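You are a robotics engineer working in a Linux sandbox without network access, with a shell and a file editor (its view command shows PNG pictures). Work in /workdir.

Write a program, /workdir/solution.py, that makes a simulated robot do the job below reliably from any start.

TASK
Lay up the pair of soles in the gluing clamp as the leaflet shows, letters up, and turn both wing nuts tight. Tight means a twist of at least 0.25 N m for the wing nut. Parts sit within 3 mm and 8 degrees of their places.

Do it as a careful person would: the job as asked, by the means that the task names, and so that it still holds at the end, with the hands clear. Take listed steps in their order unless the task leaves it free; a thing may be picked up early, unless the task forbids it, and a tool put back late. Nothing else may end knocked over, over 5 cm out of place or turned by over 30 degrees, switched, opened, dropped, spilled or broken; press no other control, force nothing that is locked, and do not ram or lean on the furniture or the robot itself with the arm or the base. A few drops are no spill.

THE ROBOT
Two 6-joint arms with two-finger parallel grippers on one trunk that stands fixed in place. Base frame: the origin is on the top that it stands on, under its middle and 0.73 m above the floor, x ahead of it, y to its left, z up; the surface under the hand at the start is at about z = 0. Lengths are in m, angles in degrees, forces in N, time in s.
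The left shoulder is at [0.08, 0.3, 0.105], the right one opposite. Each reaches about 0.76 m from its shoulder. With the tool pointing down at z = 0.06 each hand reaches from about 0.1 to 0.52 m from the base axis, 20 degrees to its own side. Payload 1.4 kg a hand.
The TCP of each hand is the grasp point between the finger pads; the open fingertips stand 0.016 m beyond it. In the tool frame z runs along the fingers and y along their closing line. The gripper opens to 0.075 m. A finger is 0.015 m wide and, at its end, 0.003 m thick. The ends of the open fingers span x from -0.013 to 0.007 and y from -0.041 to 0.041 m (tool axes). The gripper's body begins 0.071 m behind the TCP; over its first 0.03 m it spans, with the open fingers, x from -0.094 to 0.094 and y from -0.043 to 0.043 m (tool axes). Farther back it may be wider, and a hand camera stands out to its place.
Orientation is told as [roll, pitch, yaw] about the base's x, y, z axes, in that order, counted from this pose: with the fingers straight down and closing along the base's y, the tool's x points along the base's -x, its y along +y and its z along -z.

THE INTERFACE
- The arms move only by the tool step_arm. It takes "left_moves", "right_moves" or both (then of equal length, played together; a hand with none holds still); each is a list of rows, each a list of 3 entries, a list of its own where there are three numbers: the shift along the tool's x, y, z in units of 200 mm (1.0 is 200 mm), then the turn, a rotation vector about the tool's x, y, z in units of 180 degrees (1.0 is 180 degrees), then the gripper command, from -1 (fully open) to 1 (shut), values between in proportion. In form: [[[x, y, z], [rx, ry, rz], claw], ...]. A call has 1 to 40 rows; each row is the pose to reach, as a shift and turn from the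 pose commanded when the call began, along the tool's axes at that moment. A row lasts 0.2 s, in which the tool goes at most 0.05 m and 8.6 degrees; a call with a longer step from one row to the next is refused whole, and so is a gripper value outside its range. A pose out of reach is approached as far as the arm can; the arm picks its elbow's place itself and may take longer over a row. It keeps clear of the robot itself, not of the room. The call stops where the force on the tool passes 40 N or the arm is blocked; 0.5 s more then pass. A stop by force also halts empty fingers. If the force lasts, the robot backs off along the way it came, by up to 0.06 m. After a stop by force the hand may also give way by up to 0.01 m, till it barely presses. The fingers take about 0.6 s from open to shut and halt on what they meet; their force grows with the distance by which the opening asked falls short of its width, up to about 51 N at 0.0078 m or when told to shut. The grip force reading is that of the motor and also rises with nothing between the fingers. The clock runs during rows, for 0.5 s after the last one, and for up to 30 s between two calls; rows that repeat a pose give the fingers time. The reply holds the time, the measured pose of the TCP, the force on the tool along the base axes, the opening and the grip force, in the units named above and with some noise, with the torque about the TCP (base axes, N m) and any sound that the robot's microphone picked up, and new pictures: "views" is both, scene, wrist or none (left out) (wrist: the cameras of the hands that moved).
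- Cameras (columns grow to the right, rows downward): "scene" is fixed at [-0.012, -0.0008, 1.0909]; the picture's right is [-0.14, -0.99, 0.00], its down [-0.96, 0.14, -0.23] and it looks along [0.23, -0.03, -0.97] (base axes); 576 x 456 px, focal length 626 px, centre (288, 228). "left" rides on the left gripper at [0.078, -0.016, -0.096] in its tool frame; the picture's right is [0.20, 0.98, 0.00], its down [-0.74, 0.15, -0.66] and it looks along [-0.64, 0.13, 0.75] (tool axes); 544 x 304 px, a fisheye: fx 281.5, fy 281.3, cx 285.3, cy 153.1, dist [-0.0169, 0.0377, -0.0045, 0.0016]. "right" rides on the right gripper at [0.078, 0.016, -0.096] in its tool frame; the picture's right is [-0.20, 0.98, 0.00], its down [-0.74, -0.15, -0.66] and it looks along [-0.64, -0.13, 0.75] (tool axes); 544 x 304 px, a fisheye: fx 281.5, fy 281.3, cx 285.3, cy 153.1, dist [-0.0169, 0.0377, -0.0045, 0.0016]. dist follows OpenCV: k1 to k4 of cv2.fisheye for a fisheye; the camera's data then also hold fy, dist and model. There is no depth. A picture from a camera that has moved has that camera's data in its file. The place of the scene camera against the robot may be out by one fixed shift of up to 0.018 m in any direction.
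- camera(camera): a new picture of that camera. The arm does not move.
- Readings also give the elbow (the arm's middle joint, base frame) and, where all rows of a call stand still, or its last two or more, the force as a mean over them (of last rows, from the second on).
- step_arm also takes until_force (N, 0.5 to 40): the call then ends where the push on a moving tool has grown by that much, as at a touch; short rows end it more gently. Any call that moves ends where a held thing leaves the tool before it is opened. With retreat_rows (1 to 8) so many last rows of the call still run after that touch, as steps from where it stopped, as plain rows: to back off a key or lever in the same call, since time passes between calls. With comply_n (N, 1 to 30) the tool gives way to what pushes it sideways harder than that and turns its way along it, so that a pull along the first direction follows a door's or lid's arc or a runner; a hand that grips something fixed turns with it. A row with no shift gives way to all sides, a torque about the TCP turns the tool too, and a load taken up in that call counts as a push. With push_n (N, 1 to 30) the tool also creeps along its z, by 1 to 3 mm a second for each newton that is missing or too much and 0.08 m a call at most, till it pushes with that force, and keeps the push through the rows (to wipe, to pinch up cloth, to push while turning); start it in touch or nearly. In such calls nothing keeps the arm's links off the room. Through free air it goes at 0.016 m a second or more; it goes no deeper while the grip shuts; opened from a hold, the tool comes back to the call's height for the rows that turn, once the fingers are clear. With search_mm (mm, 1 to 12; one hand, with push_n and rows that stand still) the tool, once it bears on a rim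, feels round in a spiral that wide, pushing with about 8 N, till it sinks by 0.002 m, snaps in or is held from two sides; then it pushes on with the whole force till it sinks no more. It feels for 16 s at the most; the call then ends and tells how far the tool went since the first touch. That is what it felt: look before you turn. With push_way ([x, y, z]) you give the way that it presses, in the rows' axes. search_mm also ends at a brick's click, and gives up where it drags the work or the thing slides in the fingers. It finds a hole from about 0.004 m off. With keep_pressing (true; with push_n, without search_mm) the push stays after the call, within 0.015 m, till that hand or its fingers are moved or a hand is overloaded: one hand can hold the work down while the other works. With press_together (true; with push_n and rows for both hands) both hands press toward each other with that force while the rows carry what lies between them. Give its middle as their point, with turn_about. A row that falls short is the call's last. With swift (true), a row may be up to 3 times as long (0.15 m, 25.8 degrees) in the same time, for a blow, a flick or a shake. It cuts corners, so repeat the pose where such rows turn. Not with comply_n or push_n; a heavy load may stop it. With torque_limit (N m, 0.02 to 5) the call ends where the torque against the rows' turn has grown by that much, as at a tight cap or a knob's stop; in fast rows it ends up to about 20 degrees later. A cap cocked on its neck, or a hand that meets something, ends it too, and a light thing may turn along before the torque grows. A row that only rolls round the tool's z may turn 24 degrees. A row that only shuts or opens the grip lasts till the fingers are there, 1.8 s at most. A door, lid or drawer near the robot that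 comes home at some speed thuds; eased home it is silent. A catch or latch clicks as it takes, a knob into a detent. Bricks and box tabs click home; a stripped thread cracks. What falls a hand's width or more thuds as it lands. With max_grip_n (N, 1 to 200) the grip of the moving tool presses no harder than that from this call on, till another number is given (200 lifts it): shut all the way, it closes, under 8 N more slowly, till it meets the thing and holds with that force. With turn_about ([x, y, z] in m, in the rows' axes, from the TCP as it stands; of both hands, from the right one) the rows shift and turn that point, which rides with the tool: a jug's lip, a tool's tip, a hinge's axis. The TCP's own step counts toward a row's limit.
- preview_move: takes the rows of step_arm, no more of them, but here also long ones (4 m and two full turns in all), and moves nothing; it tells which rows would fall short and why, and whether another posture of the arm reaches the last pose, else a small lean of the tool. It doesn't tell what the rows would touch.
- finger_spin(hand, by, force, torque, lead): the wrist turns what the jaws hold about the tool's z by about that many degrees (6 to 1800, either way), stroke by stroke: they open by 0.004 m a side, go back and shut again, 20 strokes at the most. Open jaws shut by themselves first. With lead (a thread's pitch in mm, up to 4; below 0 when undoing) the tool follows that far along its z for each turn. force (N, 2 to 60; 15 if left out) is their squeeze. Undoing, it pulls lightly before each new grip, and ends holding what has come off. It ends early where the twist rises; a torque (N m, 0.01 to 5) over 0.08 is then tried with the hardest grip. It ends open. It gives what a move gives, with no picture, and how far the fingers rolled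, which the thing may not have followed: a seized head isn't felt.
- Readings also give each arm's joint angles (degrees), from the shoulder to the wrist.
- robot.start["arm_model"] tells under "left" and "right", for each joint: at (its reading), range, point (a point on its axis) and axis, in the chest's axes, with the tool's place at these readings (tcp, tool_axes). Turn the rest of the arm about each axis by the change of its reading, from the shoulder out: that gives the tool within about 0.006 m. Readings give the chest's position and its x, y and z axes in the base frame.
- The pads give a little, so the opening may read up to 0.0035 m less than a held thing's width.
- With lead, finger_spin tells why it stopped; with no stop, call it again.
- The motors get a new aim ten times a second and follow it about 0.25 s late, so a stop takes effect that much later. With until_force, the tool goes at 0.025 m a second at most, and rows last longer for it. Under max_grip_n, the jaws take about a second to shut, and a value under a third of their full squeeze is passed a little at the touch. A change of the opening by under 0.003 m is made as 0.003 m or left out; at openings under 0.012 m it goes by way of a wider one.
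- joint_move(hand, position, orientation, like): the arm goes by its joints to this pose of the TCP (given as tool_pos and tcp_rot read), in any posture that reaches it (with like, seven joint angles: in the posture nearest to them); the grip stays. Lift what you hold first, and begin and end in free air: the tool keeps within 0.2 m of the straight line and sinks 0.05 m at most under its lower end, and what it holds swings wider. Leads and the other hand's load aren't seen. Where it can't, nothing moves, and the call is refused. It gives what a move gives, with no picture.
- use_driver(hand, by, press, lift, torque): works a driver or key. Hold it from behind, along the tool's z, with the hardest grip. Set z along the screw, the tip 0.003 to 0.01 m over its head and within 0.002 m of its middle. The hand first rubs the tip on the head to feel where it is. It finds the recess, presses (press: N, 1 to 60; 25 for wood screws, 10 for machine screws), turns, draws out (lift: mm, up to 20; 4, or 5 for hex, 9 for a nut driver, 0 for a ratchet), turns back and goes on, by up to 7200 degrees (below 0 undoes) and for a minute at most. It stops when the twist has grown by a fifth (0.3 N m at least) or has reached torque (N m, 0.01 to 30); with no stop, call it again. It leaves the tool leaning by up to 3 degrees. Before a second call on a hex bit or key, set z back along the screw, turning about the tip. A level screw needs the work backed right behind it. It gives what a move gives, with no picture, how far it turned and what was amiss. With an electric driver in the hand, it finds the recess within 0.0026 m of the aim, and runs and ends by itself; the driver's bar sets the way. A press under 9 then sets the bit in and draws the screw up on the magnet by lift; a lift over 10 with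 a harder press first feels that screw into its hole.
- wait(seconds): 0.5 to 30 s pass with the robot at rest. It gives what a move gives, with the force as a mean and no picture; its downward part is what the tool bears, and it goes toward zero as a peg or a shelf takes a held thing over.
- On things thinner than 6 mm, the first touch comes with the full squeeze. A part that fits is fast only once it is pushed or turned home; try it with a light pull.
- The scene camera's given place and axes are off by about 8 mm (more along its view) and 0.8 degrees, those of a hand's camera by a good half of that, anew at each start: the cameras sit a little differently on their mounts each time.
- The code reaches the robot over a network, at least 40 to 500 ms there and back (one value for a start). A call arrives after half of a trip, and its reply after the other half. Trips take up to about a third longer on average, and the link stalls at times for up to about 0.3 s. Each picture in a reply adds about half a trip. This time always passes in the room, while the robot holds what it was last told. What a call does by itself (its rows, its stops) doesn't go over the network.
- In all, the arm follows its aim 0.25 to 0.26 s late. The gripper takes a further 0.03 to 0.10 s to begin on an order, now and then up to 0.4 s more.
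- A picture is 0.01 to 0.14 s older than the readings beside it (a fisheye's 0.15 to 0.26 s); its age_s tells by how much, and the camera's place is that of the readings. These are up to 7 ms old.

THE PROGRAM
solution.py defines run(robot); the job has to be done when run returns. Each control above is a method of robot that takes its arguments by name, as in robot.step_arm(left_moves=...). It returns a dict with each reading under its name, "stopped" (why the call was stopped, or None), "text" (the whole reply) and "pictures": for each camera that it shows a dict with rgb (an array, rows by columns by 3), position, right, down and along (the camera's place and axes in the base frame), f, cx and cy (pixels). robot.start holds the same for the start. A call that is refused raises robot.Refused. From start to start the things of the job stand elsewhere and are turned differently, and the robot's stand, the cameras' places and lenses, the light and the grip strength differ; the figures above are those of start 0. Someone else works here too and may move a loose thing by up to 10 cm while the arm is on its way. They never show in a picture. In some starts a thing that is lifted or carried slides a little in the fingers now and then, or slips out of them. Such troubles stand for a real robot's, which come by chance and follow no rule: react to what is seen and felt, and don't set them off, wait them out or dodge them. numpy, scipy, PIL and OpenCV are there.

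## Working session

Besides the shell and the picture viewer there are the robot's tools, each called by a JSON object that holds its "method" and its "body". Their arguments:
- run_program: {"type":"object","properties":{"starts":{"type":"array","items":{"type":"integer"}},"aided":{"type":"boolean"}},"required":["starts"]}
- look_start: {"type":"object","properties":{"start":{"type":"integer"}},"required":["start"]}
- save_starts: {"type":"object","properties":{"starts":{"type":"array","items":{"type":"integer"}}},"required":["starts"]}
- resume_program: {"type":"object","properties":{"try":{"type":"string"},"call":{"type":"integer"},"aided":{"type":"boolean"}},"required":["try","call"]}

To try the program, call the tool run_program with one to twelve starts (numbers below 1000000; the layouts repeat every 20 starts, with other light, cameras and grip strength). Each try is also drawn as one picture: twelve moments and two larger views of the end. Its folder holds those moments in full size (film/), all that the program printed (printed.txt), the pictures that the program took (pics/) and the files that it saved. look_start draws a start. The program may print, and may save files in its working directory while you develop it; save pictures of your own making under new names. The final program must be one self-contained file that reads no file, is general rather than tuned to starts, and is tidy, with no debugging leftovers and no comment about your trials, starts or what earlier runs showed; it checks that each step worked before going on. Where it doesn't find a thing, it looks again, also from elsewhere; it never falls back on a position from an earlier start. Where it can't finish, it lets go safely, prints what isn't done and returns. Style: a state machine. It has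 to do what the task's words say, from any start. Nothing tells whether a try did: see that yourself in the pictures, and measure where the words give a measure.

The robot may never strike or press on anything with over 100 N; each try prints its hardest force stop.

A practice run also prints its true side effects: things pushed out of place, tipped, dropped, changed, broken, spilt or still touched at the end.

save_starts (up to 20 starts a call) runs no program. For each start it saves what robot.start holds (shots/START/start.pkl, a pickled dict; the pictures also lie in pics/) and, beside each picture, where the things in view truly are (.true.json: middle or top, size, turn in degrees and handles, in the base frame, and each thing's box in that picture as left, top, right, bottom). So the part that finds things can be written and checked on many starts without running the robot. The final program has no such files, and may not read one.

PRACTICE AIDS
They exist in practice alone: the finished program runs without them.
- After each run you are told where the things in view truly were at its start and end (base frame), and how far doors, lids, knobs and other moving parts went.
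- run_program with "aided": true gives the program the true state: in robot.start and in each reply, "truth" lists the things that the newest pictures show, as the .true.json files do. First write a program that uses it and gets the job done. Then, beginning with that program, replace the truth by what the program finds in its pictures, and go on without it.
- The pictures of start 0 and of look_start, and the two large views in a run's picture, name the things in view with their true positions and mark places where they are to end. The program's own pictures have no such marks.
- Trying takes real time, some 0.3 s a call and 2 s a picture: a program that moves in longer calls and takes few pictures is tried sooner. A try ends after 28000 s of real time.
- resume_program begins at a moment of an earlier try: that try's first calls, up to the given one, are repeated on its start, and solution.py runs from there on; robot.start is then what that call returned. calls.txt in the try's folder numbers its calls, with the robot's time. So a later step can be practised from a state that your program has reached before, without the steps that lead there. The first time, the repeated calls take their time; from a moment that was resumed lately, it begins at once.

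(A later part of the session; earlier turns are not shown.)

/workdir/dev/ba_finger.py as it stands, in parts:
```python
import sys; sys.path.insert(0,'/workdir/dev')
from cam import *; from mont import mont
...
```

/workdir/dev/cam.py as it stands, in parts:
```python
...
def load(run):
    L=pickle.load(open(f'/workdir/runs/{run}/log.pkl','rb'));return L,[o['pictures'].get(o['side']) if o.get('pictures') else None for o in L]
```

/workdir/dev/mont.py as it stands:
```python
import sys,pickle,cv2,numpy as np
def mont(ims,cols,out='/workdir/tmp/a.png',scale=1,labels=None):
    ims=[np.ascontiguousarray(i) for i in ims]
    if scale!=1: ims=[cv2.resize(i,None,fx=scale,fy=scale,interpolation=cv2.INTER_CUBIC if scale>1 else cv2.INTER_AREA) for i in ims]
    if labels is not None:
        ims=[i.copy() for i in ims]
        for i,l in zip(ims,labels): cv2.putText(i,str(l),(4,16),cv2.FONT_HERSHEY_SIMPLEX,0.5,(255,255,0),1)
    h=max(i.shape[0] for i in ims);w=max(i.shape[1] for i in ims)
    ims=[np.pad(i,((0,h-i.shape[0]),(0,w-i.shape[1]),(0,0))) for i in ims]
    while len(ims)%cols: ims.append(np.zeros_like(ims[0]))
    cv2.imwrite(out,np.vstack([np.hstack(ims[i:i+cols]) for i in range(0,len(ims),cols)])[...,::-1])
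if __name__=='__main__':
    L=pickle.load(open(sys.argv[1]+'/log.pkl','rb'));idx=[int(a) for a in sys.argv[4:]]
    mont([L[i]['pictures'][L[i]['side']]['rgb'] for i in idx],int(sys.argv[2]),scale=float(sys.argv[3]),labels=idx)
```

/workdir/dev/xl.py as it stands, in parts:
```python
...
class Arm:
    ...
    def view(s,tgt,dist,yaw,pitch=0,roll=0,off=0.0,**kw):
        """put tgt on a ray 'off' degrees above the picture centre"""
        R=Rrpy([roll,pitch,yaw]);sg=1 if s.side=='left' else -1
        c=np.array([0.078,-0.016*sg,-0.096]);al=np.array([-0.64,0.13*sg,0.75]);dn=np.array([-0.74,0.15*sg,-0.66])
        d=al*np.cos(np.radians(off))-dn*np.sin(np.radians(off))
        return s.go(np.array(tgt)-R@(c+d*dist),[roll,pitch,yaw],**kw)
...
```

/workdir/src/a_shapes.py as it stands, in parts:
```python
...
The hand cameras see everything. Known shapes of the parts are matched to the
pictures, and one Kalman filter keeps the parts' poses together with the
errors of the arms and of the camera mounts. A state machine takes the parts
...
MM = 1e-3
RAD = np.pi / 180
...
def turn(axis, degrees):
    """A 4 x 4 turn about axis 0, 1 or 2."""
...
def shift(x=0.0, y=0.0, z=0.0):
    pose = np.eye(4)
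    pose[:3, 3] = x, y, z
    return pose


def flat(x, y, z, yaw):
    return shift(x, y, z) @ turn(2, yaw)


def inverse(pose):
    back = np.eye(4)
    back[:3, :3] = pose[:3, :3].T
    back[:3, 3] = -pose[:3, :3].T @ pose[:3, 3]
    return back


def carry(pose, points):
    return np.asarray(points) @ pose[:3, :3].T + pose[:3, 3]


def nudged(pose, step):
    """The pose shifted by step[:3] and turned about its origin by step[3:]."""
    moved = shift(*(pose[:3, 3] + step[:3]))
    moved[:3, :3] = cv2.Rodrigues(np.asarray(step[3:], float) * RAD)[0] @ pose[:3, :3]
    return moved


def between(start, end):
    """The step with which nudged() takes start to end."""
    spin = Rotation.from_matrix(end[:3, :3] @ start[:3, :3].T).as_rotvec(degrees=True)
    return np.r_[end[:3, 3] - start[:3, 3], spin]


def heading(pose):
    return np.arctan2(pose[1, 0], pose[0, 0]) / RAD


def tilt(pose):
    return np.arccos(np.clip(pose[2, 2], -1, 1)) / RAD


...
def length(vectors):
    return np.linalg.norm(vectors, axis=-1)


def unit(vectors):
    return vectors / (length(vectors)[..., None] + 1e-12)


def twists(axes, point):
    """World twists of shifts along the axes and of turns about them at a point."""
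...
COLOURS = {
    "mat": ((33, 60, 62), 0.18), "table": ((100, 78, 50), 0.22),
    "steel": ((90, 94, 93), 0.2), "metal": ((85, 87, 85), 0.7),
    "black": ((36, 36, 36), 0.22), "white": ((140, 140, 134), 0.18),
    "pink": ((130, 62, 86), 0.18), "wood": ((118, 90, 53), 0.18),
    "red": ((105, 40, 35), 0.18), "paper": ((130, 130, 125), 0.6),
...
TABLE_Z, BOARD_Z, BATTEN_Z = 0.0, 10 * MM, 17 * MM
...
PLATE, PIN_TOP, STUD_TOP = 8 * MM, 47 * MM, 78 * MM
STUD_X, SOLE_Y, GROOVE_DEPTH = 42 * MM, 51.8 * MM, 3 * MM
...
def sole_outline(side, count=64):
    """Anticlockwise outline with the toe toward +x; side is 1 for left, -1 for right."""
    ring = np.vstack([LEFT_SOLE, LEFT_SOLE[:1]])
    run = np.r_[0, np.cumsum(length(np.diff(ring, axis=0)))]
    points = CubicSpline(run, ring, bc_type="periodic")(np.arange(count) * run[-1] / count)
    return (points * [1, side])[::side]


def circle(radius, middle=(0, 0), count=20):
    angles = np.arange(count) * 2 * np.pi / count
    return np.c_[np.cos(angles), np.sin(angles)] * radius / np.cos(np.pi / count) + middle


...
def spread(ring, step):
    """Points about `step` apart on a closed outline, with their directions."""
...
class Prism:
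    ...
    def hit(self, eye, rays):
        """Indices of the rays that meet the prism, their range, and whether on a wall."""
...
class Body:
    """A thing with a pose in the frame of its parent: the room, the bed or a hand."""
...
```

```bash
cd /workdir; python3 - <<'EOF'
import textwrap
pts=[(82.9, -16.1), (82.5, -7.3), (79.3, 1.1), (74.5, 8.6), (68.7, 15.4), (61.9, 21.2), (54.2, 25.8), (46.0, 29.3), (37.4, 31.6), (28.6, 33.0), (19.6, 33.3), (10.7, 32.9), (1.8, 31.9), (-7.0, 30.6), (-15.9, 29.3), (-24.8, 28.3), (-33.6, 27.3), (-42.6, 26.7), (-51.5, 26.4), (-60.4, 25.3), (-68.9, 22.6), (-76.0, 17.3), (-80.8, 9.8), (-82.5, 1.1), (-80.4, -7.6), (-75.1, -14.7), (-67.5, -19.4), (-58.9, -21.5), (-50.0, -21.7), (-41.0, -21.0), (-32.2, -19.8), (-23.3, -18.9), (-14.4, -18.7), (-5.5, -19.7), (3.2, -21.7), (11.8, -24.3), (20.3, -27.1), (28.8, -29.8), (37.5, -31.9), (46.3, -33.0), (55.3, -33.4), (64.2, -32.6), (72.7, -29.9), (79.5, -24.3)]
s='[\n'+'\n'.join('    '+' '.join(f'({x}, {y}),' for x,y in pts[i:i+6]) for i in range(0,44,6))+'\n]'
t=open('src/a_shapes.py').read().replace('@SOLE@',s);open('src/a_shapes.py','w').write(t)
EOF
cat > src/b_arm.py <<'EOF'
# ---------------------------------------------------------------- arms

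JOINT_LOW = np.array([-148, -88, 2, -88, 2, -118.0])
JOINT_HIGH = np.array([173, 118, 175, 88, 178, 118.0])
UPPER_ARM, FOREARM, WRIST_DROP = 0.264, np.array([0.245, 0, 0.06]), 0.074
WRIST_TO_TCP = np.array([0.044, 0, 0.1663])
DOWN = turn(1, 180)
FULL_OPENING, TIP = 75 * MM, 16 * MM
# One finger's rim in the tool frame, y counted from its gripping face.
FINGER = np.array([(-62.4, 3, -49), (-5.8, 0, 14), (5.4, 0, 16), (6.5, 2.5, 16), (7.2, 7.2, -12.5),
                   (7.2, 25.7, -57), (8, 25.7, -66), (-64, 33, -60)]) * MM
# A hand's entries in the filter: joint offsets, sag under weight, camera mount, joint play.
OFFSETS, SAG, MOUNT, PLAY = slice(0, 6), slice(6, 9), slice(9, 15), slice(15, 21)
PLAY_SIGMA = np.array([0.2, 0.2, 0.25, 0.2, 0.2, 0.2])
HAND_SIGMA = np.r_[[2.0] * 6, [0.2] * 3, [4 * MM] * 3, [0.35] * 3, PLAY_SIGMA]


def tool_at(point, yaw, pitch=0.0, roll=0.0):
    return shift(*point) @ turn(2, yaw) @ turn(1, pitch) @ turn(0, roll) @ DOWN


class Arm:
    """Kinematics of one arm; side is 1 for the left and -1 for the right."""

    def __init__(self, side):
        self.side = side
        self.base = np.array([0.06, 0.3 * side, 0.105])

    def chain(self, joints):
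        """The tool's pose and the point and axis of each joint."""
        links = [(self.base, 2, -self.side, 0), ((0.02, 0, 0), 1, 1, 0), ((0, 0, UPPER_ARM), 1, 1, 90),
                 (FOREARM, 1, 1, 90), ((0, 0, -WRIST_DROP), 0, self.side, 90), ((0, 0, 0), 2, self.side, 0)]
        pose, points, axes = np.eye(4), [], []
        for angle, (offset, axis, sense, zero) in zip(joints, links):
            pose = pose @ shift(*offset) @ turn(axis, sense * (angle - zero))
            points.append(pose[:3, 3])
            axes.append(sense * pose[:3, axis])
        return pose @ DOWN @ shift(*WRIST_TO_TCP), np.array(points), np.array(axes)

    def solve(self, pose):
        """Joint angles for a tool pose; too far a pose gives a stretched elbow past its limit."""
        wrist = pose[:3, 3] - pose[:3, :3] @ WRIST_TO_TCP - self.base
        bearing = np.arctan2(wrist[1], wrist[0]) / RAD
        lean = turn(2, -bearing) @ pose @ DOWN
        pitch = np.arctan2(lean[0, 2], lean[2, 2])
        roll = np.arcsin(np.clip(-lean[1, 2], -1, 1)) / RAD
        spin = np.arctan2(lean[1, 0], lean[1, 1]) / RAD
        out = np.hypot(*wrist[:2]) - 0.02 + WRIST_DROP * np.sin(pitch)
        up = wrist[2] + WRIST_DROP * np.cos(pitch)
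        span, fore = np.hypot(out, up), np.hypot(FOREARM[0], FOREARM[2])
        rise = np.arccos(np.clip((UPPER_ARM ** 2 + span ** 2 - fore ** 2) / (2 * UPPER_ARM * span), -1, 1))
        bend = np.arccos(np.clip((span ** 2 - UPPER_ARM ** 2 - fore ** 2) / (2 * UPPER_ARM * fore), -1, 1))
        shoulder = (np.arctan2(out, up) - rise) / RAD
        elbow = (bend + np.arctan2(FOREARM[2], FOREARM[0])) / RAD
        if span > UPPER_ARM + fore - 8 * MM:
            elbow -= 20 + 100 * span
        return np.array([-self.side * bearing, shoulder, elbow, pitch / RAD - shoulder - elbow + 180,
                         90 + self.side * roll, self.side * spin])

    def loads(self, joints):
        """Rough torque of the arm's own weight at each joint, sorted by the SAG entries."""
        pose, points, axes = self.chain(joints)
        masses = [(1.2, (points[1] + points[2]) / 2, 2), (1.0, (points[2] + points[3]) / 2, 3),
                  (0.6, points[3], 4), (1.1, carry(pose, (-0.044, 0, -0.125)), 6)]
        table = np.zeros((6, 3))
        for joint, column in ((1, 0), (2, 1), (3, 2), (4, 2)):
            lever = sum(mass * (point - points[joint]) for mass, point, carriers in masses if joint < carriers)
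            table[joint, column] = 9.8 * (lever[0] * axes[joint][1] - lever[1] * axes[joint][0])
        return table


class Hand(Arm):
    """An arm with its estimated errors, which turn readings into true poses and back."""

    def __init__(self, side, start):
        super().__init__(side)
        self.name = "left" if side > 0 else "right"
        self.errors = np.zeros(len(HAND_SIGMA))
        self.slot = self.held = self.gain = None
        self.read(start)
        self.command, self.claw = self.reading, self.width
        picture = start["pictures"][self.name]
        camera = shift(*picture["position"])
        camera[:3, :3] = Rotation.from_matrix(np.c_[picture["right"], picture["down"], picture["along"]]).as_matrix()
        self.mount = inverse(self.reading) @ camera

    def read(self, reply):
        self.reading = self.chain(np.delete(reply[self.name + "_joint angles"], 2))[0]
        self.reading[:3, 3] = reply[self.name + "_tool_pos"]
        self.joints = self.solve(self.reading)
        self.width = reply[self.name + "_width"]
        self.force = np.array(reply.get(self.name + "_mean force", reply[self.name + "_contact_force"]))

    def error_at(self, joints):
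        return self.errors[OFFSETS] + self.loads(joints) @ self.errors[SAG] + self.errors[PLAY]

    def pose_at(self, joints):
        return self.chain(joints + self.error_at(joints))[0]

    @property
    def pose(self):
        return self.pose_at(self.joints)

    def camera_at(self, joints):
        return self.pose_at(joints) @ nudged(self.mount, self.errors[MOUNT])

    def joints_for(self, pose):
        """The readings at which the tool truly has this pose."""
        joints = self.solve(pose)
        return joints - self.error_at(joints - self.errors[OFFSETS])

    def room(self, pose):
        """Degrees left to the nearest joint limit at a true pose."""
        joints = self.solve(pose) - self.errors[OFFSETS]
        return min((joints - JOINT_LOW).min(), (JOINT_HIGH - joints).min())

    def motion(self, size):
        """The tool's world twist for each entry of the filter's state."""
        _, points, axes = self.chain(self.joints + self.error_at(self.joints))
        screws = np.vstack([np.cross(points, axes).T, axes.T]) * RAD
        columns = np.zeros((6, size))
        own = columns[:, self.slot]
        own[:, OFFSETS] = own[:, PLAY] = screws
        own[:, SAG] = screws @ self.loads(self.joints)
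        return columns

    def camera_motion(self, size):
        columns = self.motion(size)
        columns[:, self.slot][:, MOUNT] = twists(self.pose[:3, :3], self.camera_at(self.joints)[:3, 3])
        return columns


EOF
cat > src/c_vision.py <<'EOF'
# ---------------------------------------------------------------- pictures

class View:
    """One picture of a hand camera, with the readings that go with it."""

    def __init__(self, hand, picture):
        self.hand, self.joints, self.width = hand, hand.joints, hand.width
        self.focal = np.array([picture["f"], picture["fy"]])
        self.centre = np.array([picture["cx"], picture["cy"]])
        self.bend = np.r_[picture["dist"][::-1], 1]
        self.raw = cv2.GaussianBlur(picture["rgb"].astype(np.float32), (0, 0), 0.6)
        self.size = np.array(self.raw.shape[1::-1])
        if hand.gain is None:
            self.balance()

    def balance(self):
        """Take the camera's brightness and colour cast from the teal mat."""
        red, green, blue = self.raw.transpose(2, 0, 1)
        teal = (green > 1.4 * red) & (blue > 1.3 * red) & (green > 20)
        if teal.sum() > 10000:
            self.hand.gain = np.float32(np.median(self.raw[teal], axis=0) / COLOURS["mat"][0])

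    @property
    def image(self):
        return self.raw if self.hand.gain is None else self.raw / self.hand.gain

    @property
    def camera(self):
        return self.hand.camera_at(self.joints)

    def project(self, camera, points):
        local = (points - camera[:3, 3]) @ camera[:3, :3]
        across = length(local[..., :2]) + 1e-12
        angle = np.arctan2(across, local[..., 2])
        radius = angle * np.polyval(self.bend, np.minimum(angle ** 2, 2.2))
        return local[..., :2] * (radius / across)[..., None] * self.focal + self.centre

    def rays(self, camera, pixels):
        plane = (pixels - self.centre) / self.focal
        radius = angle = length(plane) + 1e-12
        for _ in range(5):
            angle = radius / np.polyval(self.bend, angle ** 2)
        return np.c_[plane * (np.sin(angle) / radius)[:, None], np.cos(angle)] @ camera[:3, :3].T

    def fingers(self):
        """The rims of both fingers in the tool frame."""
        return [(FINGER + [0, self.width / 2, 0]) * [1, y, 1] for y in (1, -1)]

    def clear(self, margin=4):
        """A mask of the pixels that the gripper leaves free."""
        camera = nudged(self.hand.mount, self.hand.errors[MOUNT])
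        hidden = np.zeros(self.size[::-1], np.uint8)
        for rim in self.fingers():
            for piece in (rim[:5], rim[[0, 4, 5, 6, 7]]):
                chords = np.vstack([np.linspace(a, b, 6) for a, b in itertools.combinations(piece, 2)])
                cv2.fillConvexPoly(hidden, cv2.convexHull(np.int32(np.round(self.project(camera, chords)))), 1)
        hidden[int(0.85 * self.size[1]):] = 1
        hidden = cv2.dilate(hidden, cv2.getStructuringElement(cv2.MORPH_ELLIPSE, (2 * margin + 1,) * 2))
        return np.pad(1 - hidden[3:-3, 3:-3], 3).astype(np.float32)


def pick_up(image, pixels):
    """The image's values at sub-pixel places; nought outside it."""
    places = np.float32(pixels).reshape(len(pixels), -1, 2)
    values = cv2.remap(image, places, None, cv2.INTER_LINEAR)
    return values.reshape(pixels.shape[:-1] + image.shape[2:])


def misfit(pixels, colour, variation):
    """Squared distance of pixels from a colour that may be lit or shaded."""
    scale = np.maximum((pixels * colour).sum(-1) / (colour * colour).sum(-1), 0.02)
    tint = length(pixels - scale[..., None] * colour) / (2.5 + 0.06 * length(pixels))
    light = np.log(scale) / variation
    return tint ** 2 + np.where(light < 0, 0.6 * light, light) ** 2


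def cast(solids, eye, rays):
    """For each ray: the first solid that it meets (-1 for the table), whether on a wall, and the range."""
    ranges = np.where(rays[:, 2] < -0.05, (TABLE_Z - eye[2]) / np.minimum(rays[:, 2], -0.05), 9.0)
    found, walls = np.full(len(rays), -1), np.zeros(len(rays), bool)
    for index, (prism, pose) in enumerate(solids):
        near, reach, wall = prism.hit(carry(inverse(pose), eye), rays @ pose[:3, :3])
        first = reach < ranges[near]
        near = near[first]
        ranges[near], found[near], walls[near] = reach[first], index, wall[first]
    return found, walls, ranges


def face_colours(solids):
    """Colour and variation of the faces (even rows) and walls (odd rows); the table comes last."""
    names = [name for prism, _ in solids for name in (prism.colour, prism.wall)] + ["table"] * 2
    colours = np.array([COLOURS[name][0] for name in names], float)
    variation = np.array([COLOURS[name][1] for name in names])
    colours[1::2] *= 0.6
    variation[1::2] += 0.15
    return colours, variation


class Edges:
    """Model edges that show in a view, and how well the picture fits across each of them."""

    STEP = 0.5

    def __init__(self, view, camera, points, ways):
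        self.view, self.camera, self.points = view, camera, points
        self.pixels = view.project(camera, points)
        self.along = unit(view.project(camera, points + 1e-4 * ways) - self.pixels)
        self.across = self.along[:, ::-1] * [1, -1]
        self.owner = np.zeros(len(points), int)
        self.line = np.zeros(len(points), bool)

    def keep(self, mask):
        for name, value in vars(self).items():
            if name not in ("view", "camera"):
                setattr(self, name, value[mask])

    def gradient(self):
        """Pixels that each edge moves across itself for a world twist of its point."""
        slope = np.stack([((self.view.project(self.camera, self.points + 1e-5 * axis) - self.pixels)
                           * self.across).sum(1) for axis in np.eye(3)], axis=1) / 1e-5
        return np.c_[slope, np.cross(self.points, slope)]

    def profiles(self, reach):
        offsets = np.arange(-reach - 2.5, reach + 2.6, self.STEP)
        middle = self.pixels[:, None] + offsets[:, None] * self.across[:, None]
        image = self.view.image
        return sum(pick_up(image, middle + k * self.along[:, None]) for k in (-1.5, 0, 1.5)) / 3

    def match(self, reach):
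        """Score each offset within reach (pixels) and mark the peaks."""
        def at(pixels):
            first = int(round((pixels + 2.5) / self.STEP))
            return profile[:, first:first + count]

        profile, count = self.profiles(reach), int(round(2 * reach / self.STEP)) + 1
        self.offsets = np.linspace(-reach, reach, count)
        strength = ((at(1) + at(1.5) - at(-1) - at(-1.5)) * self.contrast[:, None]).sum(2) / 2
        for side, colour, variation in zip((-2.5, 2.5), self.colours.transpose(1, 0, 2), self.variation.T):
            fit = np.exp(-misfit(at(side), colour[:, None], variation[:, None]) / 12)
            likeness = fit if side < 0 else (0.35 + 0.65 * likeness) * (0.35 + 0.65 * fit)
        before, middle, after = (at(k)[self.line].mean(2) for k in (-2.5, 0, 2.5))
        strength[self.line] = (middle - (before + after) / 2) / 22
        likeness[self.line] *= np.abs(before - after) < 22 * strength[self.line]
        curve = np.pad(strength, ((0, 0), (1, 1)), constant_values=9)
        left, right = curve[:, :-2] - strength, curve[:, 2:] - strength
        self.score = np.clip(strength / 0.6, 0, 1) * likeness
        self.score *= (left < 0) & (right <= 0) & (self.score > 0.22)
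        self.peaks = self.offsets + self.STEP * np.clip((left - right) / (2 * (left + right) - 1e-9), -1, 1)

    def nearest(self, guess, sigma):
        """The likeliest peak near each guessed offset, and its weight."""
        weights = self.score / (1 + ((self.peaks - guess[:, None]) / sigma) ** 2) ** 2
        rows, best = np.arange(len(guess)), weights.argmax(1)
        return self.peaks[rows, best], weights[rows, best]


def body_edges(view, bodies, others):
    """The clean edges of the bodies: unhidden, and between two faces that look different."""
    camera = view.camera
    eye = camera[:3, 3]
    solids, parts = [], []
    for owner, body in enumerate(bodies):
        first = len(solids)
        for prism, pose in body.solids():
            points, ways = prism.edges(carry(inverse(pose), eye))
            parts.append((carry(pose, points), ways @ pose[:3, :3].T, [(owner, len(solids), 0)] * len(points)))
            solids.append((prism, pose))
        for side in (1, -1) if body.kind == "bed" else ():
            points, ways = spread(sole_outline(side) + [0, side * SOLE_Y], 5 * MM)
            pose = solids[first][1]
            parts.append((carry(pose, np.c_[points, np.full(len(points), PLATE)]), ways @ pose[:3, :2].T,
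                          [(owner, first, 1)] * len(points)))
    solids += others
    edges = Edges(view, camera, np.vstack([p[0] for p in parts]), np.vstack([p[1] for p in parts]))
    edges.owner, edges.solid, line = np.array([tag for p in parts for tag in p[2]]).T
    edges.line = line > 0
    edges.keep((pick_up(view.clear(), edges.pixels) > 0.99) & (length(edges.points - eye) < 0.45))

    probes = edges.pixels[:, None] + np.array([-2.4, -0.7, 0.7, 2.4])[:, None] * edges.across[:, None]
    found, walls, ranges = (a.reshape(-1, 4) for a in cast(solids, eye, view.rays(camera, probes.reshape(-1, 2))))
    faces = 2 * found + walls
    colours, variation = face_colours(solids)
    edges.colours, edges.variation = colours[faces[:, 1:3]], variation[faces[:, 1:3]]
    own = (found[:, 1:3] == edges.solid[:, None]) & (ranges[:, 1:3] > length(edges.points - eye)[:, None] - 8 * MM)
    clean = (faces[:, 0] == faces[:, 1]) & (faces[:, 2] == faces[:, 3]) & own.any(1)

    shades = edges.colours * edges.variation[..., None]
    noise = 2.5 + 0.03 * length(edges.colours).sum(1)
    doubt = np.einsum("nsi,nsj->nij", shades, shades) + noise[:, None, None] ** 2 * np.eye(3)
    step = edges.colours[:, 1] - edges.colours[:, 0]
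    way = np.linalg.solve(doubt, step[..., None])[..., 0]
    distinct = (way * step).sum(1)
    edges.contrast = way / (distinct[:, None] + 1e-9)
    edges.keep(clean & np.where(edges.line, own.all(1), distinct > 1.2))
    return edges


def finger_edges(view):
    """The outlines of the open fingers, dark against whatever lies behind them."""
    pose, points, ways = view.hand.pose, [], []
    for rim, sense in zip(view.fingers(), (1, -1)):
        for corner, count in ((0, 14), (1, 3), (2, 1), (3, 7), (4, 12)):
            points.append(np.linspace(rim[corner], rim[corner + 1], count + 2)[1:-1])
            ways.append(np.tile(sense * unit(rim[corner + 1] - rim[corner]), (count, 1)))
    edges = Edges(view, view.camera, carry(pose, np.vstack(points)), np.vstack(ways) @ pose[:3, :3].T)
    count = len(edges.points)
    edges.colours = np.tile(np.array([COLOURS["black"][0], COLOURS["steel"][0]], float), (count, 1, 1))
    edges.variation = np.tile([0.5, 2.0], (count, 1))
    edges.contrast = np.full((count, 3), 1 / 90)
    return edges


# ---------------------------------------------------------------- the filter

class Filter:
    """Errors of both hands and poses of all bodies, with their joint covariance."""

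    def __init__(self, hands, bodies):
        self.hands, self.bodies, self.size = hands, bodies, 0
        for member, size in [(hand, len(HAND_SIGMA)) for hand in hands] + [(body, 6) for body in bodies]:
            member.slot = slice(self.size, self.size + size)
            self.size += size
        self.covariance = np.zeros((self.size, self.size))
        self.random = np.random.default_rng(0)
        self.furniture = []
        for hand in hands:
            self.forget(hand, HAND_SIGMA)

    def forget(self, member, sigmas):
        self.covariance[member.slot] = self.covariance[:, member.slot] = 0
        self.loosen(member, sigmas)

    def loosen(self, member, sigmas):
        self.covariance[member.slot, member.slot] += np.diag(np.square(sigmas))

    def put(self, body, parent, pose, sigmas):
        """Believe that a body has this world pose and rides with the parent."""
        body.parent = parent
        body.local = pose if parent is None else inverse(parent.pose) @ pose
        self.forget(body, sigmas)

    def travelled(self, hand, degrees):
        """What is known of a joint's play fades as the joint moves."""
        play = np.arange(self.size)[hand.slot][PLAY]
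        kept = 0.9 * np.exp(-np.abs(degrees) / 15)
        hand.errors[PLAY] *= kept
        self.covariance[play] *= kept[:, None]
        self.covariance[:, play] *= kept
        self.covariance[play, play] += (1 - kept ** 2) * PLAY_SIGMA ** 2

    def state(self):
        return ([hand.errors.copy() for hand in self.hands], [body.local for body in self.bodies],
                self.covariance.copy())

    def restore(self, state, change=None):
        change = np.zeros(self.size) if change is None else change
        for hand, errors in zip(self.hands, state[0]):
            hand.errors = errors + change[hand.slot]
        for body, local in zip(self.bodies, state[1]):
            body.local = None if local is None else nudged(local, change[body.slot])
        self.covariance = state[2].copy()

    def solids(self, without=()):
        return self.furniture + [solid for body in self.bodies if body.local is not None
                                 and body not in without for solid in body.solids()]

    def observe(self, view, bodies, needed=0.5):
        """Fit the bodies to the newest view; the first of them leads the wide search.

        Returns the share of the edges that fit. Below `needed` nothing is changed.
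        """
        return self.fit(view, bodies, lambda: body_edges(view, bodies, self.solids(bodies)), needed)

    def observe_fingers(self, view):
        return self.fit(view, [view.hand], lambda: finger_edges(view), 0.5)

    def fit(self, view, members, find_edges, needed):
        start, change, spreads = self.state(), np.zeros(self.size), self.covariance
        for stage in range(3):
            edges = find_edges()
            if len(edges.points) < 10:
                self.restore(start)
                return 0.0
            slope = edges.gradient()
            motions = np.array([m.motion(self.size) for m in members]) - view.hand.camera_motion(self.size)
            rows = np.einsum("ni,nij->nj", slope, motions[edges.owner])
            origin, reach = change, 3
            if stage == 0:
                reach = int(np.clip(3 * np.percentile(((rows @ spreads) * rows).sum(1), 80) ** 0.5 + 2, 4, 22))
            edges.match(reach if stage != 1 else 4)
            if reach > 4:
                doubt = motions[0] @ spreads @ motions[0].T + 1e-14 * np.eye(6)
                change = spreads @ motions[0].T @ np.linalg.solve(doubt, self.search(edges, slope, doubt))
            counts = np.bincount(edges.owner)[edges.owner]
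            for sigma in (3, 2, 1.5, 1) if stage == 0 else (1.5, 1, 1):
                offsets, weights = edges.nearest(rows @ (change - origin), sigma)
                weighted = rows.T * weights / (0.4 ** 2 * (1 + counts / 30))
                gain = np.linalg.solve(np.eye(self.size) + spreads @ weighted @ rows, spreads)
                change = gain @ weighted @ (offsets + rows @ origin)
            self.restore(start, change)
        guess = rows @ (change - origin)
        offsets, weights = edges.nearest(guess, 1)
        edges.fits = (weights > 0) & (np.abs(offsets - guess) < 1)
        view.edges = edges
        if edges.fits.mean() < needed:
            self.restore(start)
        else:
            self.covariance = (gain + gain.T) / 2
        return edges.fits.mean()

    def search(self, edges, slope, doubt):
        """The twist within the doubt that lays most edges on peaks, by shrinking random draws."""
        best, root, rows = np.zeros(6), np.linalg.cholesky(doubt), np.arange(len(slope))[:, None]
        scale = 1.0
        for blur in (2.5, 2.0, 1.5, 1.0, 1.0):
            smooth = gaussian_filter1d(edges.score, blur / edges.STEP, axis=1, mode="constant") * blur
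            smooth = np.pad(np.minimum(smooth, 0.25), ((0, 0), (1, 1)))
            draws = best[:, None] + scale * self.random.standard_normal((6, 2500 if scale == 1 else 700))
            draws[:, 0] = best
            cells = np.round((slope @ root @ draws - edges.offsets[0]) / edges.STEP).astype(int) + 1
            scores = smooth[rows, np.clip(cells, 0, smooth.shape[1] - 1)].mean(0) - 0.001 * (draws ** 2).sum(0)
            best, scale = draws[:, scores.argmax()], scale * 0.55
        return root @ best


EOF
cat > dev/build.py <<'EOF'
import glob
src=''.join(open(f).read() for f in sorted(glob.glob('/workdir/src/*.py'))).rstrip()+'\n'
open('/workdir/dev/sol.py','w').write(src)
EOF
cat > dev/viz.py <<'EOF'
import sys; sys.path.insert(0,'/workdir/dev')
import pickle
from sol import *
from mont import mont
np.set_printoptions(precision=3,suppress=True,linewidth=200)
def draw(view,edges_list,scale=2,gain=1.5):
    im=cv2.resize(np.clip(view.image*gain,0,255).astype(np.uint8),None,fx=scale,fy=scale,interpolation=cv2.INTER_CUBIC)
    for e in edges_list:
        for p,ok in zip(e.pixels,getattr(e,'fits',np.ones(len(e.pixels),bool))):
            cv2.circle(im,tuple(np.int32(((p+0.5)*scale-0.5)*16)),16,(0,255,0) if ok else (255,0,255),-1,cv2.LINE_AA,4)
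    return im
def fmt(T): return '(%.1f %.1f %.1f | yaw %.1f tilt %.1f)'%(*(T[:3,3]*1000),heading(T),tilt(T))
EOF
python3 dev/build.py; cat > /tmp/t.py <<'EOF'
import sys; sys.path.insert(0,'/workdir/dev')
from viz import *
import time
L=pickle.load(open('runs/004_start3/log.pkl','rb'));S=pickle.load(open('shots/3/start.pkl','rb'))
H=Hand(-1,S);bed=Body('bed','bed');board=Body('board','board')
parts={}
for n,k,s,p in [('wl','midsole',1,(.241,-.242,.017,2)),('pr','footbed',-1,(.241,-.337,.017,2)),('br','outsole',-1,(.241,-.435,.017,3)),('bl','outsole',1,(.241,.108,.017,-3)),('pad','pad',-1,(.414,-.393,.01,-45)),('bar','bar',0,(.43,-.171,.01,-90)),('w1','washer',0,(.381,-.101,.01,0)),('w2','washer',0,(.381,-.031,.01,0))]:
    parts[n]=(Body(n,k,s),flat(*p))
F=Filter([H],[bed,board]+[b for b,_ in parts.values()])
F.put(bed,None,flat(.243,-.066,.01,0),[.01,.01,2e-4,.05,.05,2]);F.put(board,None,flat(.293,-.066,0,0),[.003,.003,2e-4,.05,.05,.3])
for b,p in parts.values(): F.put(b,None,p,[.003,.003,3e-4,.3,.3,2])
ims=[];last=H.joints
for i,o in enumerate(L[:33]):
    if not o.get('pictures') or o['side']!='right': continue
    H.read(o);F.travelled(H,H.joints-last);last=H.joints
    v=View(H,o['pictures']['right']);es=[];s='%d '%i;t=time.time()
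    if i in (1,2,3): s+='fing %.2f '%F.observe_fingers(v);es.append(v.edges)
    for b in [bed]+[b for b,_ in parts.values()]:
        v.edges=None;q=F.observe(v,[b])
        if v.edges: es.append(v.edges);s+='%s %.2f/%d '%(b.name,q,len(v.edges.points))
    print(s,'play',H.errors[PLAY],'%.1fs'%(time.time()-t))
    if i in (1,19,23,28): ims.append(draw(v,es,1.4))
print(H.errors,H.gain,fmt(bed.pose))
for b,p in parts.values(): print(b.name,fmt(b.pose),fmt(p))
mont(ims,2)
EOF
python3 /tmp/t.py
```

```text
1 fing 0.85 bed 0.99/250 wl 0.97/79 pr 0.86/92 br 0.74/31 bl 0.93/71 bar 0.87/92 w1 1.00/64 w2 0.97/64  play [-0.012 -0.003  0.012 -0.001 -0.019  0.019] 0.3s
2 fing 0.78 bed 0.98/260 wl 0.93/67 pr 0.78/67 bl 0.84/61 pad 0.96/28 bar 0.92/59 w1 1.00/40 w2 0.94/63  play [-0.037 -0.006 -0.003 -0.005  0.014  0.009] 0.2s
3 fing 0.81 bed 0.98/249 wl 0.95/22 bl 0.86/51 pad 1.00/10 bar 0.84/190 w1 0.96/54 w2 0.88/17  play [-0.031 -0.021 -0.014 -0.007 -0.012  0.029] 0.2s
4 bed 1.00/219 bl 0.78/80 bar 0.80/172 w1 0.91/56 w2 0.94/65  play [ 0.012 -0.056  0.011  0.017 -0.028  0.052] 0.1s
5 bed 0.98/227 bl 0.74/58 bar 0.81/37 w1 0.85/62 w2 0.93/58  play [ 0.11  -0.055  0.02   0.038 -0.087  0.   ] 0.1s
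6 bed 0.95/281 wl 0.98/50 pr 0.77/31 bl 0.80/60 pad 1.00/14 bar 0.93/137 w2 1.00/57  play [ 0.012 -0.022 -0.027  0.143 -0.007 -0.096] 0.3s
7 bed 0.97/267 wl 0.93/46 pr 0.93/58 bl 0.95/39 bar 0.99/144 w1 1.00/64  play [ 0.055  0.019 -0.026 -0.034 -0.017 -0.055] 0.2s
8 bed 0.98/244 wl 0.98/52 pr 0.82/17 bar 1.00/116 w2 0.97/58  play [-0.001  0.048 -0.013 -0.041 -0.013 -0.069] 0.1s
9 bed 0.94/258 wl 0.96/56 pr 0.79/92 br 0.52/75 bl 0.72/83 bar 0.98/83 w1 1.00/62 w2 1.00/19  play [-0.119  0.04  -0.04  -0.035  0.067  0.029] 0.2s
10 bed 0.99/201 wl 0.94/36 bl 0.64/47 bar 0.96/136 w1 0.96/48  play [-0.091  0.006  0.015 -0.066  0.022 -0.024] 0.1s
11 bed 0.96/168 wl 0.98/52 pr 0.70/63 br 0.64/22 bl 0.70/40 pad 0.98/49 bar 0.59/122 w1 0.98/59  play [-0.021 -0.03  -0.167 -0.092 -0.046 -0.092] 0.3s
12 bed 0.98/212 bl 0.83/35 bar 0.72/174 w1 1.00/21 w2 1.00/62  play [-0.099 -0.013 -0.082 -0.036 -0.054  0.045] 0.1s
13 bed 0.99/177 wl 0.82/67 pr 0.62/24 bl 0.98/41 pad 0.93/27 bar 0.97/88 w2 0.95/58  play [-0.112  0.02  -0.113  0.007  0.003 -0.09 ] 0.2s
14 bed 0.98/158 bl 0.78/65 bar 0.76/155 w1 0.90/63 w2 0.93/54  play [-0.014  0.041 -0.047 -0.001  0.053  0.099] 0.1s
15 bed 0.96/253 wl 0.98/94 pr 0.70/76 bl 0.93/57 bar 1.00/13 w2 0.95/62  play [-0.075  0.147  0.022  0.021  0.003 -0.007] 0.2s
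16 bed 0.97/245 bl 0.76/76 bar 0.98/93 w1 1.00/63 w2 0.98/56  play [-0.007  0.184 -0.012  0.021  0.028 -0.006] 0.1s
18 bed 0.88/133 wl 1.00/49 pr 0.95/65 br 0.67/92 bar 0.91/47 w1 1.00/31 w2 1.00/62  play [-0.077 -0.003 -0.239 -0.231 -0.118 -0.082] 0.2s
19 bed 0.85/136 wl 0.94/85 pad 0.71/14 bar 0.62/97  play [-0.013 -0.002 -0.027 -0.131  0.     0.088] 0.1s
20 bed 0.64/350 wl 0.69/87 pr 0.92/48 br 0.57/14 pad 0.67/55 bar 0.88/95 w1 0.76/37 w2 0.58/24  play [-0.096 -0.019 -0.177 -0.169 -0.323 -0.093] 0.2s
21 bed 0.97/120 wl 0.71/55 pr 0.99/74 pad 0.62/60 bar 0.79/29  play [ 0.052  0.027 -0.12  -0.198 -0.111  0.107] 0.1s
22 br 0.86/78 pad 0.94/18  play [ 0.245 -0.182 -0.126 -0.153 -0.23   0.096] 0.1s
23 br 0.81/54 pad 0.95/63  play [ 0.005 -0.107 -0.269 -0.045 -0.129 -0.032] 0.1s
24 bed 0.97/39 wl 0.63/30 pr 0.80/10 pad 0.81/54 bar 1.00/72 w1 0.96/52 w2 0.95/39  play [-0.116 -0.031 -0.462  0.097 -0.283 -0.062] 0.1s
25 bed 0.77/74 wl 0.70/27 pr 0.52/21 pad 0.53/85 bar 0.94/158 w1 0.54/37  play [ 0.002 -0.01  -0.247  0.058 -0.343  0.026] 0.1s
27 bed 1.00/67 wl 0.83/12 pad 0.50/16 bar 0.61/103 w2 0.97/64  play [-0.112 -0.107 -0.136 -0.027  0.132 -0.176] 0.1s
28 bed 0.74/233 wl 0.93/15 bar 0.61/118 w1 0.80/54 w2 0.98/47  play [ 0.219 -0.06   0.026 -0.087  0.094  0.028] 0.1s
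29 bed 0.84/110 wl 0.77/13 bar 0.92/115 w1 0.94/18 w2 0.98/63  play [ 0.027  0.109 -0.105  0.159  0.11  -0.238] 0.1s
30 pad 0.84/88 bar 0.93/198  play [-0.023 -0.133 -0.209  0.051 -0.004 -0.186] 0.1s
32 pad 0.98/43  play [-0.004 -0.124 -0.128  0.024 -0.009 -0.187] 0.0s
[-1.247 -0.34   0.074  0.274 -2.439  2.085  0.052  0.005  0.069 -0.003  0.002  0.003 -0.256 -0.087  0.158 -0.004 -0.124 -0.128  0.024 -0.009 -0.187] [1.17  1.111 1.074] (243.3 -64.2 10.4 | yaw -0.3 tilt 0.1)
wl (240.1 -241.1 17.2 | yaw 1.6 tilt 0.2) (241.0 -242.0 17.0 | yaw 2.0 tilt 0.0)
pr (239.4 -336.0 17.3 | yaw 1.7 tilt 0.3) (241.0 -337.0 17.0 | yaw 2.0 tilt 0.0)
br (238.4 -434.3 16.8 | yaw 2.8 tilt 0.1) (241.0 -435.0 17.0 | yaw 3.0 tilt 0.0)
bl (242.1 110.2 16.7 | yaw -3.3 tilt 0.2) (241.0 108.0 17.0 | yaw -3.0 tilt 0.0)
pad (412.9 -392.7 10.1 | yaw -45.0 tilt 0.3) (414.0 -393.0 10.0 | yaw -45.0 tilt 0.0)
bar (430.3 -170.6 9.5 | yaw -90.2 tilt 1.7) (430.0 -171.0 10.0 | yaw -90.0 tilt 0.0)
w1 (381.7 -100.2 9.8 | yaw -0.0 tilt 0.2) (381.0 -101.0 10.0 | yaw 0.0 tilt 0.0)
w2 (382.2 -30.0 9.7 | yaw 0.1 tilt 0.1) (381.0 -31.0 10.0 | yaw 0.0 tilt 0.0)
```

View /workdir/tmp/a.png

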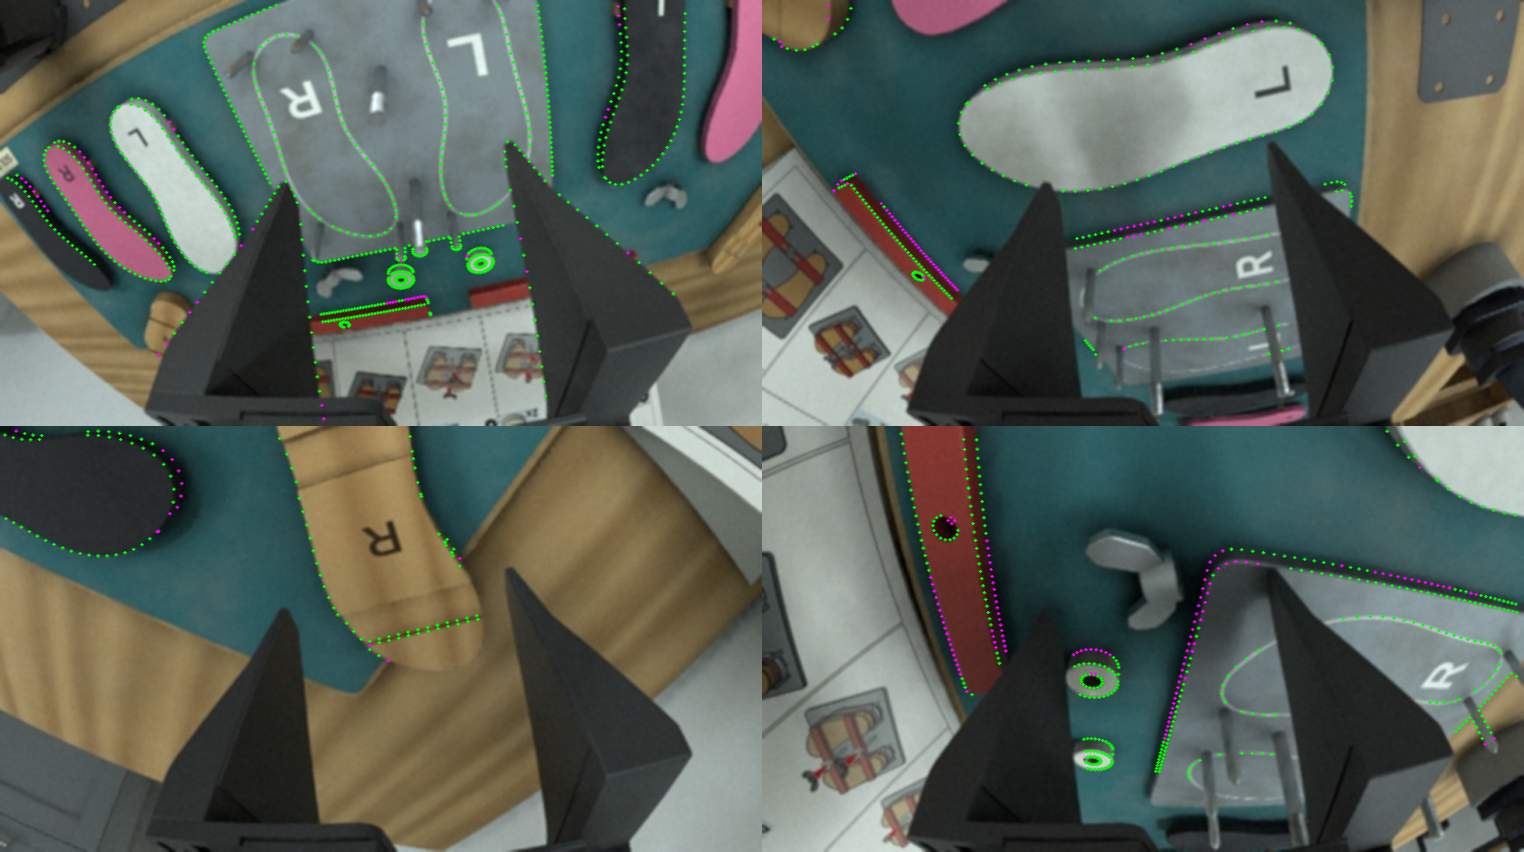

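```bash
cd /workdir; cat > src/d_rig.py <<'EOF'
# ---------------------------------------------------------------- motion

def line(start, end, stride=0.035, swing=8.0):
    """Poses from start (left out) to end in even steps."""
    step = between(start, end)
    count = int(max(1, np.ceil(length(step[:3]) / stride), np.ceil(length(step[3:]) / swing)))
    return [nudged(start, step * (k + 1) / count) for k in range(count)]


class Rig:
    """Moves the hands to true poses and keeps the filter up with the readings."""

    def __init__(self, robot, hands, estimate):
        self.robot, self.hands, self.filter = robot, hands, estimate
        self.reply = robot.start

    def take(self, reply):
        self.reply = reply
        for hand in self.hands:
            before = hand.joints
            hand.read(reply)
            if np.abs(hand.joints - before).max() > 0.3:
                self.filter.travelled(hand, hand.joints - before)
            if reply["stopped"] and hand.moving or f"{hand.name} hand out of reach" in reply["text"]:
                hand.command = hand.reading
        return reply

    def send(self, aims, **options):
        """Play lists of commanded poses, one list for each hand that moves."""
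        count = max(map(len, aims.values()))
        for first in range(0, count, 40):
            moves = {}
            for hand in self.hands:
                hand.moving = hand in aims
            for hand, poses in aims.items():
                poses = (poses + poses[-1:] * count)[first:min(first + 40, count)]
                steps = [between(np.eye(4), inverse(hand.command) @ pose) for pose in poses]
                claw = float(np.clip(1 - 2 * hand.claw / FULL_OPENING, -1, 1))
                moves[hand.name + "_moves"] = [[(s[:3] / 0.2).tolist(), (s[3:] / 180).tolist(), claw] for s in steps]
                hand.command = poses[-1]
            self.take(self.robot.step_arm(**moves, **options))
            if self.reply["stopped"] or "out of reach" in self.reply["text"]:
                return False
        return True

    def aims(self, hand, poses, stride=0.035):
        """Commanded poses that lead the tool through these true poses."""
        aims = [hand.command]
        for pose in poses:
            joints = np.clip(hand.joints_for(pose), JOINT_LOW + 0.3, JOINT_HIGH - 0.3)
            aims += line(aims[-1], hand.chain(joints)[0], stride)
        return aims[1:]

    def move(self, hand, poses, stride=0.035, rest=1, **options):
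        aims = self.aims(hand, poses, stride)
        return self.send({hand: aims + aims[-1:] * rest}, **options)

    def look(self, hand):
        reply = self.take(self.robot.camera(camera=hand.name))
        return View(hand, reply["pictures"][hand.name])


EOF
sed -i 's/        self.slot = self.held = self.gain = None/        self.slot = self.held = self.gain = None\n        self.moving = False/' src/b_arm.py
python3 dev/build.py
cat > dev/xp.py <<'EOF'
import sys; sys.path.insert(0,'/workdir/dev')
from viz import *
LOG=[]
class Rec:
    def __init__(s,r): s.r=r; s.start=r.start; s.Refused=r.Refused; LOG.append(('start',{},r.start))
    def __getattr__(s,n):
        def f(**k):
            o=getattr(s.r,n)(**k);LOG.append((n,k,o));return o
        return f
def save(): pickle.dump(LOG,open('log.pkl','wb'))
def setup(robot):
    r=Rec(robot);H=[Hand(1,r.start),Hand(-1,r.start)];bed=Body('bed','bed');board=Body('board','board')
    F=Filter(H,[bed,board]);rig=Rig(r,H,F)
    tr={t['name']:t for t in r.start['truth']};t=tr['steel clamp bed']
    F.put(bed,None,flat(*t['centre'][:2],.01,t['yaw']+90),[.001,.001,2e-4,.05,.05,.5]);t=tr['black left outsole']
    F.put(board,None,flat(t['centre'][0]+.052,t['centre'][1]-.174,0,0),[.003,.003,2e-4,.05,.05,.3])
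    return H,F,rig,bed
EOF
cat > solution.py <<'EOF'
import sys; sys.path.insert(0,'/workdir/dev')
from xp import *
import time
def run(robot):
    t0=time.time()
    (L,R),F,rig,bed=setup(robot)
    def go(h,p,yaw,pitch=0,**k):
        T=tool_at(p,yaw,pitch)
        if h.room(T)<1: print('unreach',p,yaw); return
        rig.move(h,[T]);v=rig.look(h);q=F.observe(v,[bed]);print(h.name,p,yaw,'q%.2f'%q,fmt(h.pose),h.errors[PLAY]);return v
    go(R,[.33,-.25,.13],0)
    for yaw in (0,45,90,120): v=go(R,[.26,-.14,.135],yaw);F.observe_fingers(v)
    go(R,[.28,-.12,.11],0)
    c=R.command.copy()
    for ax in range(3):
        for d in [1,2,3,4,3,2,1,0,-1,-2,-1.5,-1,-.5,0]:
            T=c.copy();T[ax,3]+=d*1e-3;rig.send({R:[T,T]});v=rig.look(R);r=R.reading.copy()
            F.loosen(R,np.r_[np.zeros(15),[.3]*6]);F.observe(v,[bed])
            print(ax,d,'read',(r[:3,3]-c[:3,3])*1000,'true',(R.pose[:3,3]-[.28,-.12,.11])*1000,R.force)
    for yaw,p in ((0,0),(90,0),(0,-40),(45,-20)): go(R,[.425,-.236,.055],yaw,p)
    go(R,[.33,-.3,.13],0)
    go(L,[.33,.2,.13],0)
    for yaw in (-30,-60,-90,-120): v=go(L,[.30,.02,.115],yaw);F.observe_fingers(v)
    for yaw,p in ((-90,0),(-90,-40),(-10,-40)): go(L,[.42,.014,.055],yaw,p)
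    go(L,[.33,.1,.12],-30)
    print(L.errors,R.errors,time.time()-t0)
    save()
EOF
```

```text
(no output)
```

{"method": "run_program", "body": {"starts": [4], "aided": true}}

```text
start 4: the program crashed; ended at 2 s after 2 calls; force stops 0; side effects: none; picture: runs/006_start4/film.png
truly, at the start (base frame, m): steel clamp bed middle [0.293, -0.116, 0.049], turned -90.0 degrees; black left outsole middle [0.291, 0.058, 0.021], turned -3.0 degrees; white left midsole middle [0.291, -0.292, 0.022], turned 2.0 degrees; pink left footbed middle [0.291, 0.156, 0.021], turned -2.0 degrees; left wooden pressure pad middle [0.452, 0.212, 0.019], turned 90.0 degrees; black right outsole middle [0.291, -0.485, 0.021], turned 3.0 degrees; white right midsole middle [0.291, 0.257, 0.022], turned -2.0 degrees; pink right footbed middle [0.291, -0.387, 0.021], turned 2.0 degrees; right wooden pressure pad middle [0.48, -0.447, 0.019], turned 136.0 degrees; red clamp bar middle [0.48, -0.011, 0.015], turned -90.0 degrees; white nylon washer middle [0.416, -0.294, 0.014], turned -126.0 degrees; red clamp bar middle [0.48, -0.221, 0.015], turned -90.0 degrees; white nylon washer middle [0.419, -0.1, 0.014], turned 26.0 degrees; wing nut middle [0.431, 0.004, 0.022], turned -90.0 degrees; wing nut middle [0.431, -0.236, 0.022], turned -90.0 degrees; teal work board middle [0.343, -0.116, 0.009], turned -90.0 degrees
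truly, at the end (base frame, m): steel clamp bed middle [0.293, -0.116, 0.049], turned -90.0 degrees; black left outsole middle [0.291, 0.058, 0.021], turned -3.0 degrees; white left midsole middle [0.291, -0.292, 0.022], turned 2.0 degrees; pink left footbed middle [0.291, 0.156, 0.021], turned -2.0 degrees; left wooden pressure pad middle [0.452, 0.212, 0.019], turned 90.0 degrees; black right outsole middle [0.291, -0.485, 0.021], turned 3.0 degrees; white right midsole middle [0.291, 0.257, 0.022], turned -2.0 degrees; pink right footbed middle [0.291, -0.387, 0.021], turned 2.0 degrees; right wooden pressure pad middle [0.48, -0.447, 0.019], turned 136.0 degrees; red clamp bar middle [0.48, -0.011, 0.015], turned -90.0 degrees; white nylon washer middle [0.416, -0.294, 0.014], turned -126.0 degrees; red clamp bar middle [0.48, -0.221, 0.015], turned -90.0 degrees; white nylon washer middle [0.419, -0.1, 0.014], turned 26.0 degrees; wing nut middle [0.431, 0.004, 0.022], turned -90.0 degrees; wing nut middle [0.431, -0.236, 0.022], turned -90.0 degrees; teal work board middle [0.343, -0.116, 0.009], turned -90.0 degrees
Traceback (most recent call last):
  File "solution.py", line 11, in run
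    go(R,[.33,-.25,.13],0)
    ~~^^^^^^^^^^^^^^^^^^^^
  File "solution.py", line 10, in go
    rig.move(h,[T]);v=rig.look(h);q=F.observe(v,[bed]);print(h.name,p,yaw,'q%.2f'%q,fmt(h.pose),h.errors[PLAY]);return v
                      ~~~~~~~~^^^
  File "/workdir/dev/sol.py", line 797, in look
    reply = self.take(self.robot.camera(camera=hand.name))
  File "/workdir/dev/sol.py", line 759, in take
    hand.read(reply)
    ~~~~~~~~~^^^^^^^
  File "/workdir/dev/sol.py", line 369, in read
    self.reading = self.chain(np.delete(reply[self.name + "_joint angles"], 2))[0]
                                        ~~~~~^^^^^^^^^^^^^^^^^^^^^^^^^^^^^
KeyError: 'left_joint angles'
```

```bash
cd /workdir; cat runs/006_start4/printed.txt | cut -c1-150
```

```text
Traceback (most recent call last):
  File "solution.py", line 11, in run
    go(R,[.33,-.25,.13],0)
    ~~^^^^^^^^^^^^^^^^^^^^
  File "solution.py", line 10, in go
    rig.move(h,[T]);v=rig.look(h);q=F.observe(v,[bed]);print(h.name,p,yaw,'q%.2f'%q,fmt(h.pose),h.errors[PLAY]);return v
                      ~~~~~~~~^^^
  File "/workdir/dev/sol.py", line 797, in look
    reply = self.take(self.robot.camera(camera=hand.name))
  File "/workdir/dev/sol.py", line 759, in take
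    hand.read(reply)
    ~~~~~~~~~^^^^^^^
  File "/workdir/dev/sol.py", line 369, in read
    self.reading = self.chain(np.delete(reply[self.name + "_joint angles"], 2))[0]
                                        ~~~~~^^^^^^^^^^^^^^^^^^^^^^^^^^^^^
KeyError: 'left_joint angles'
```

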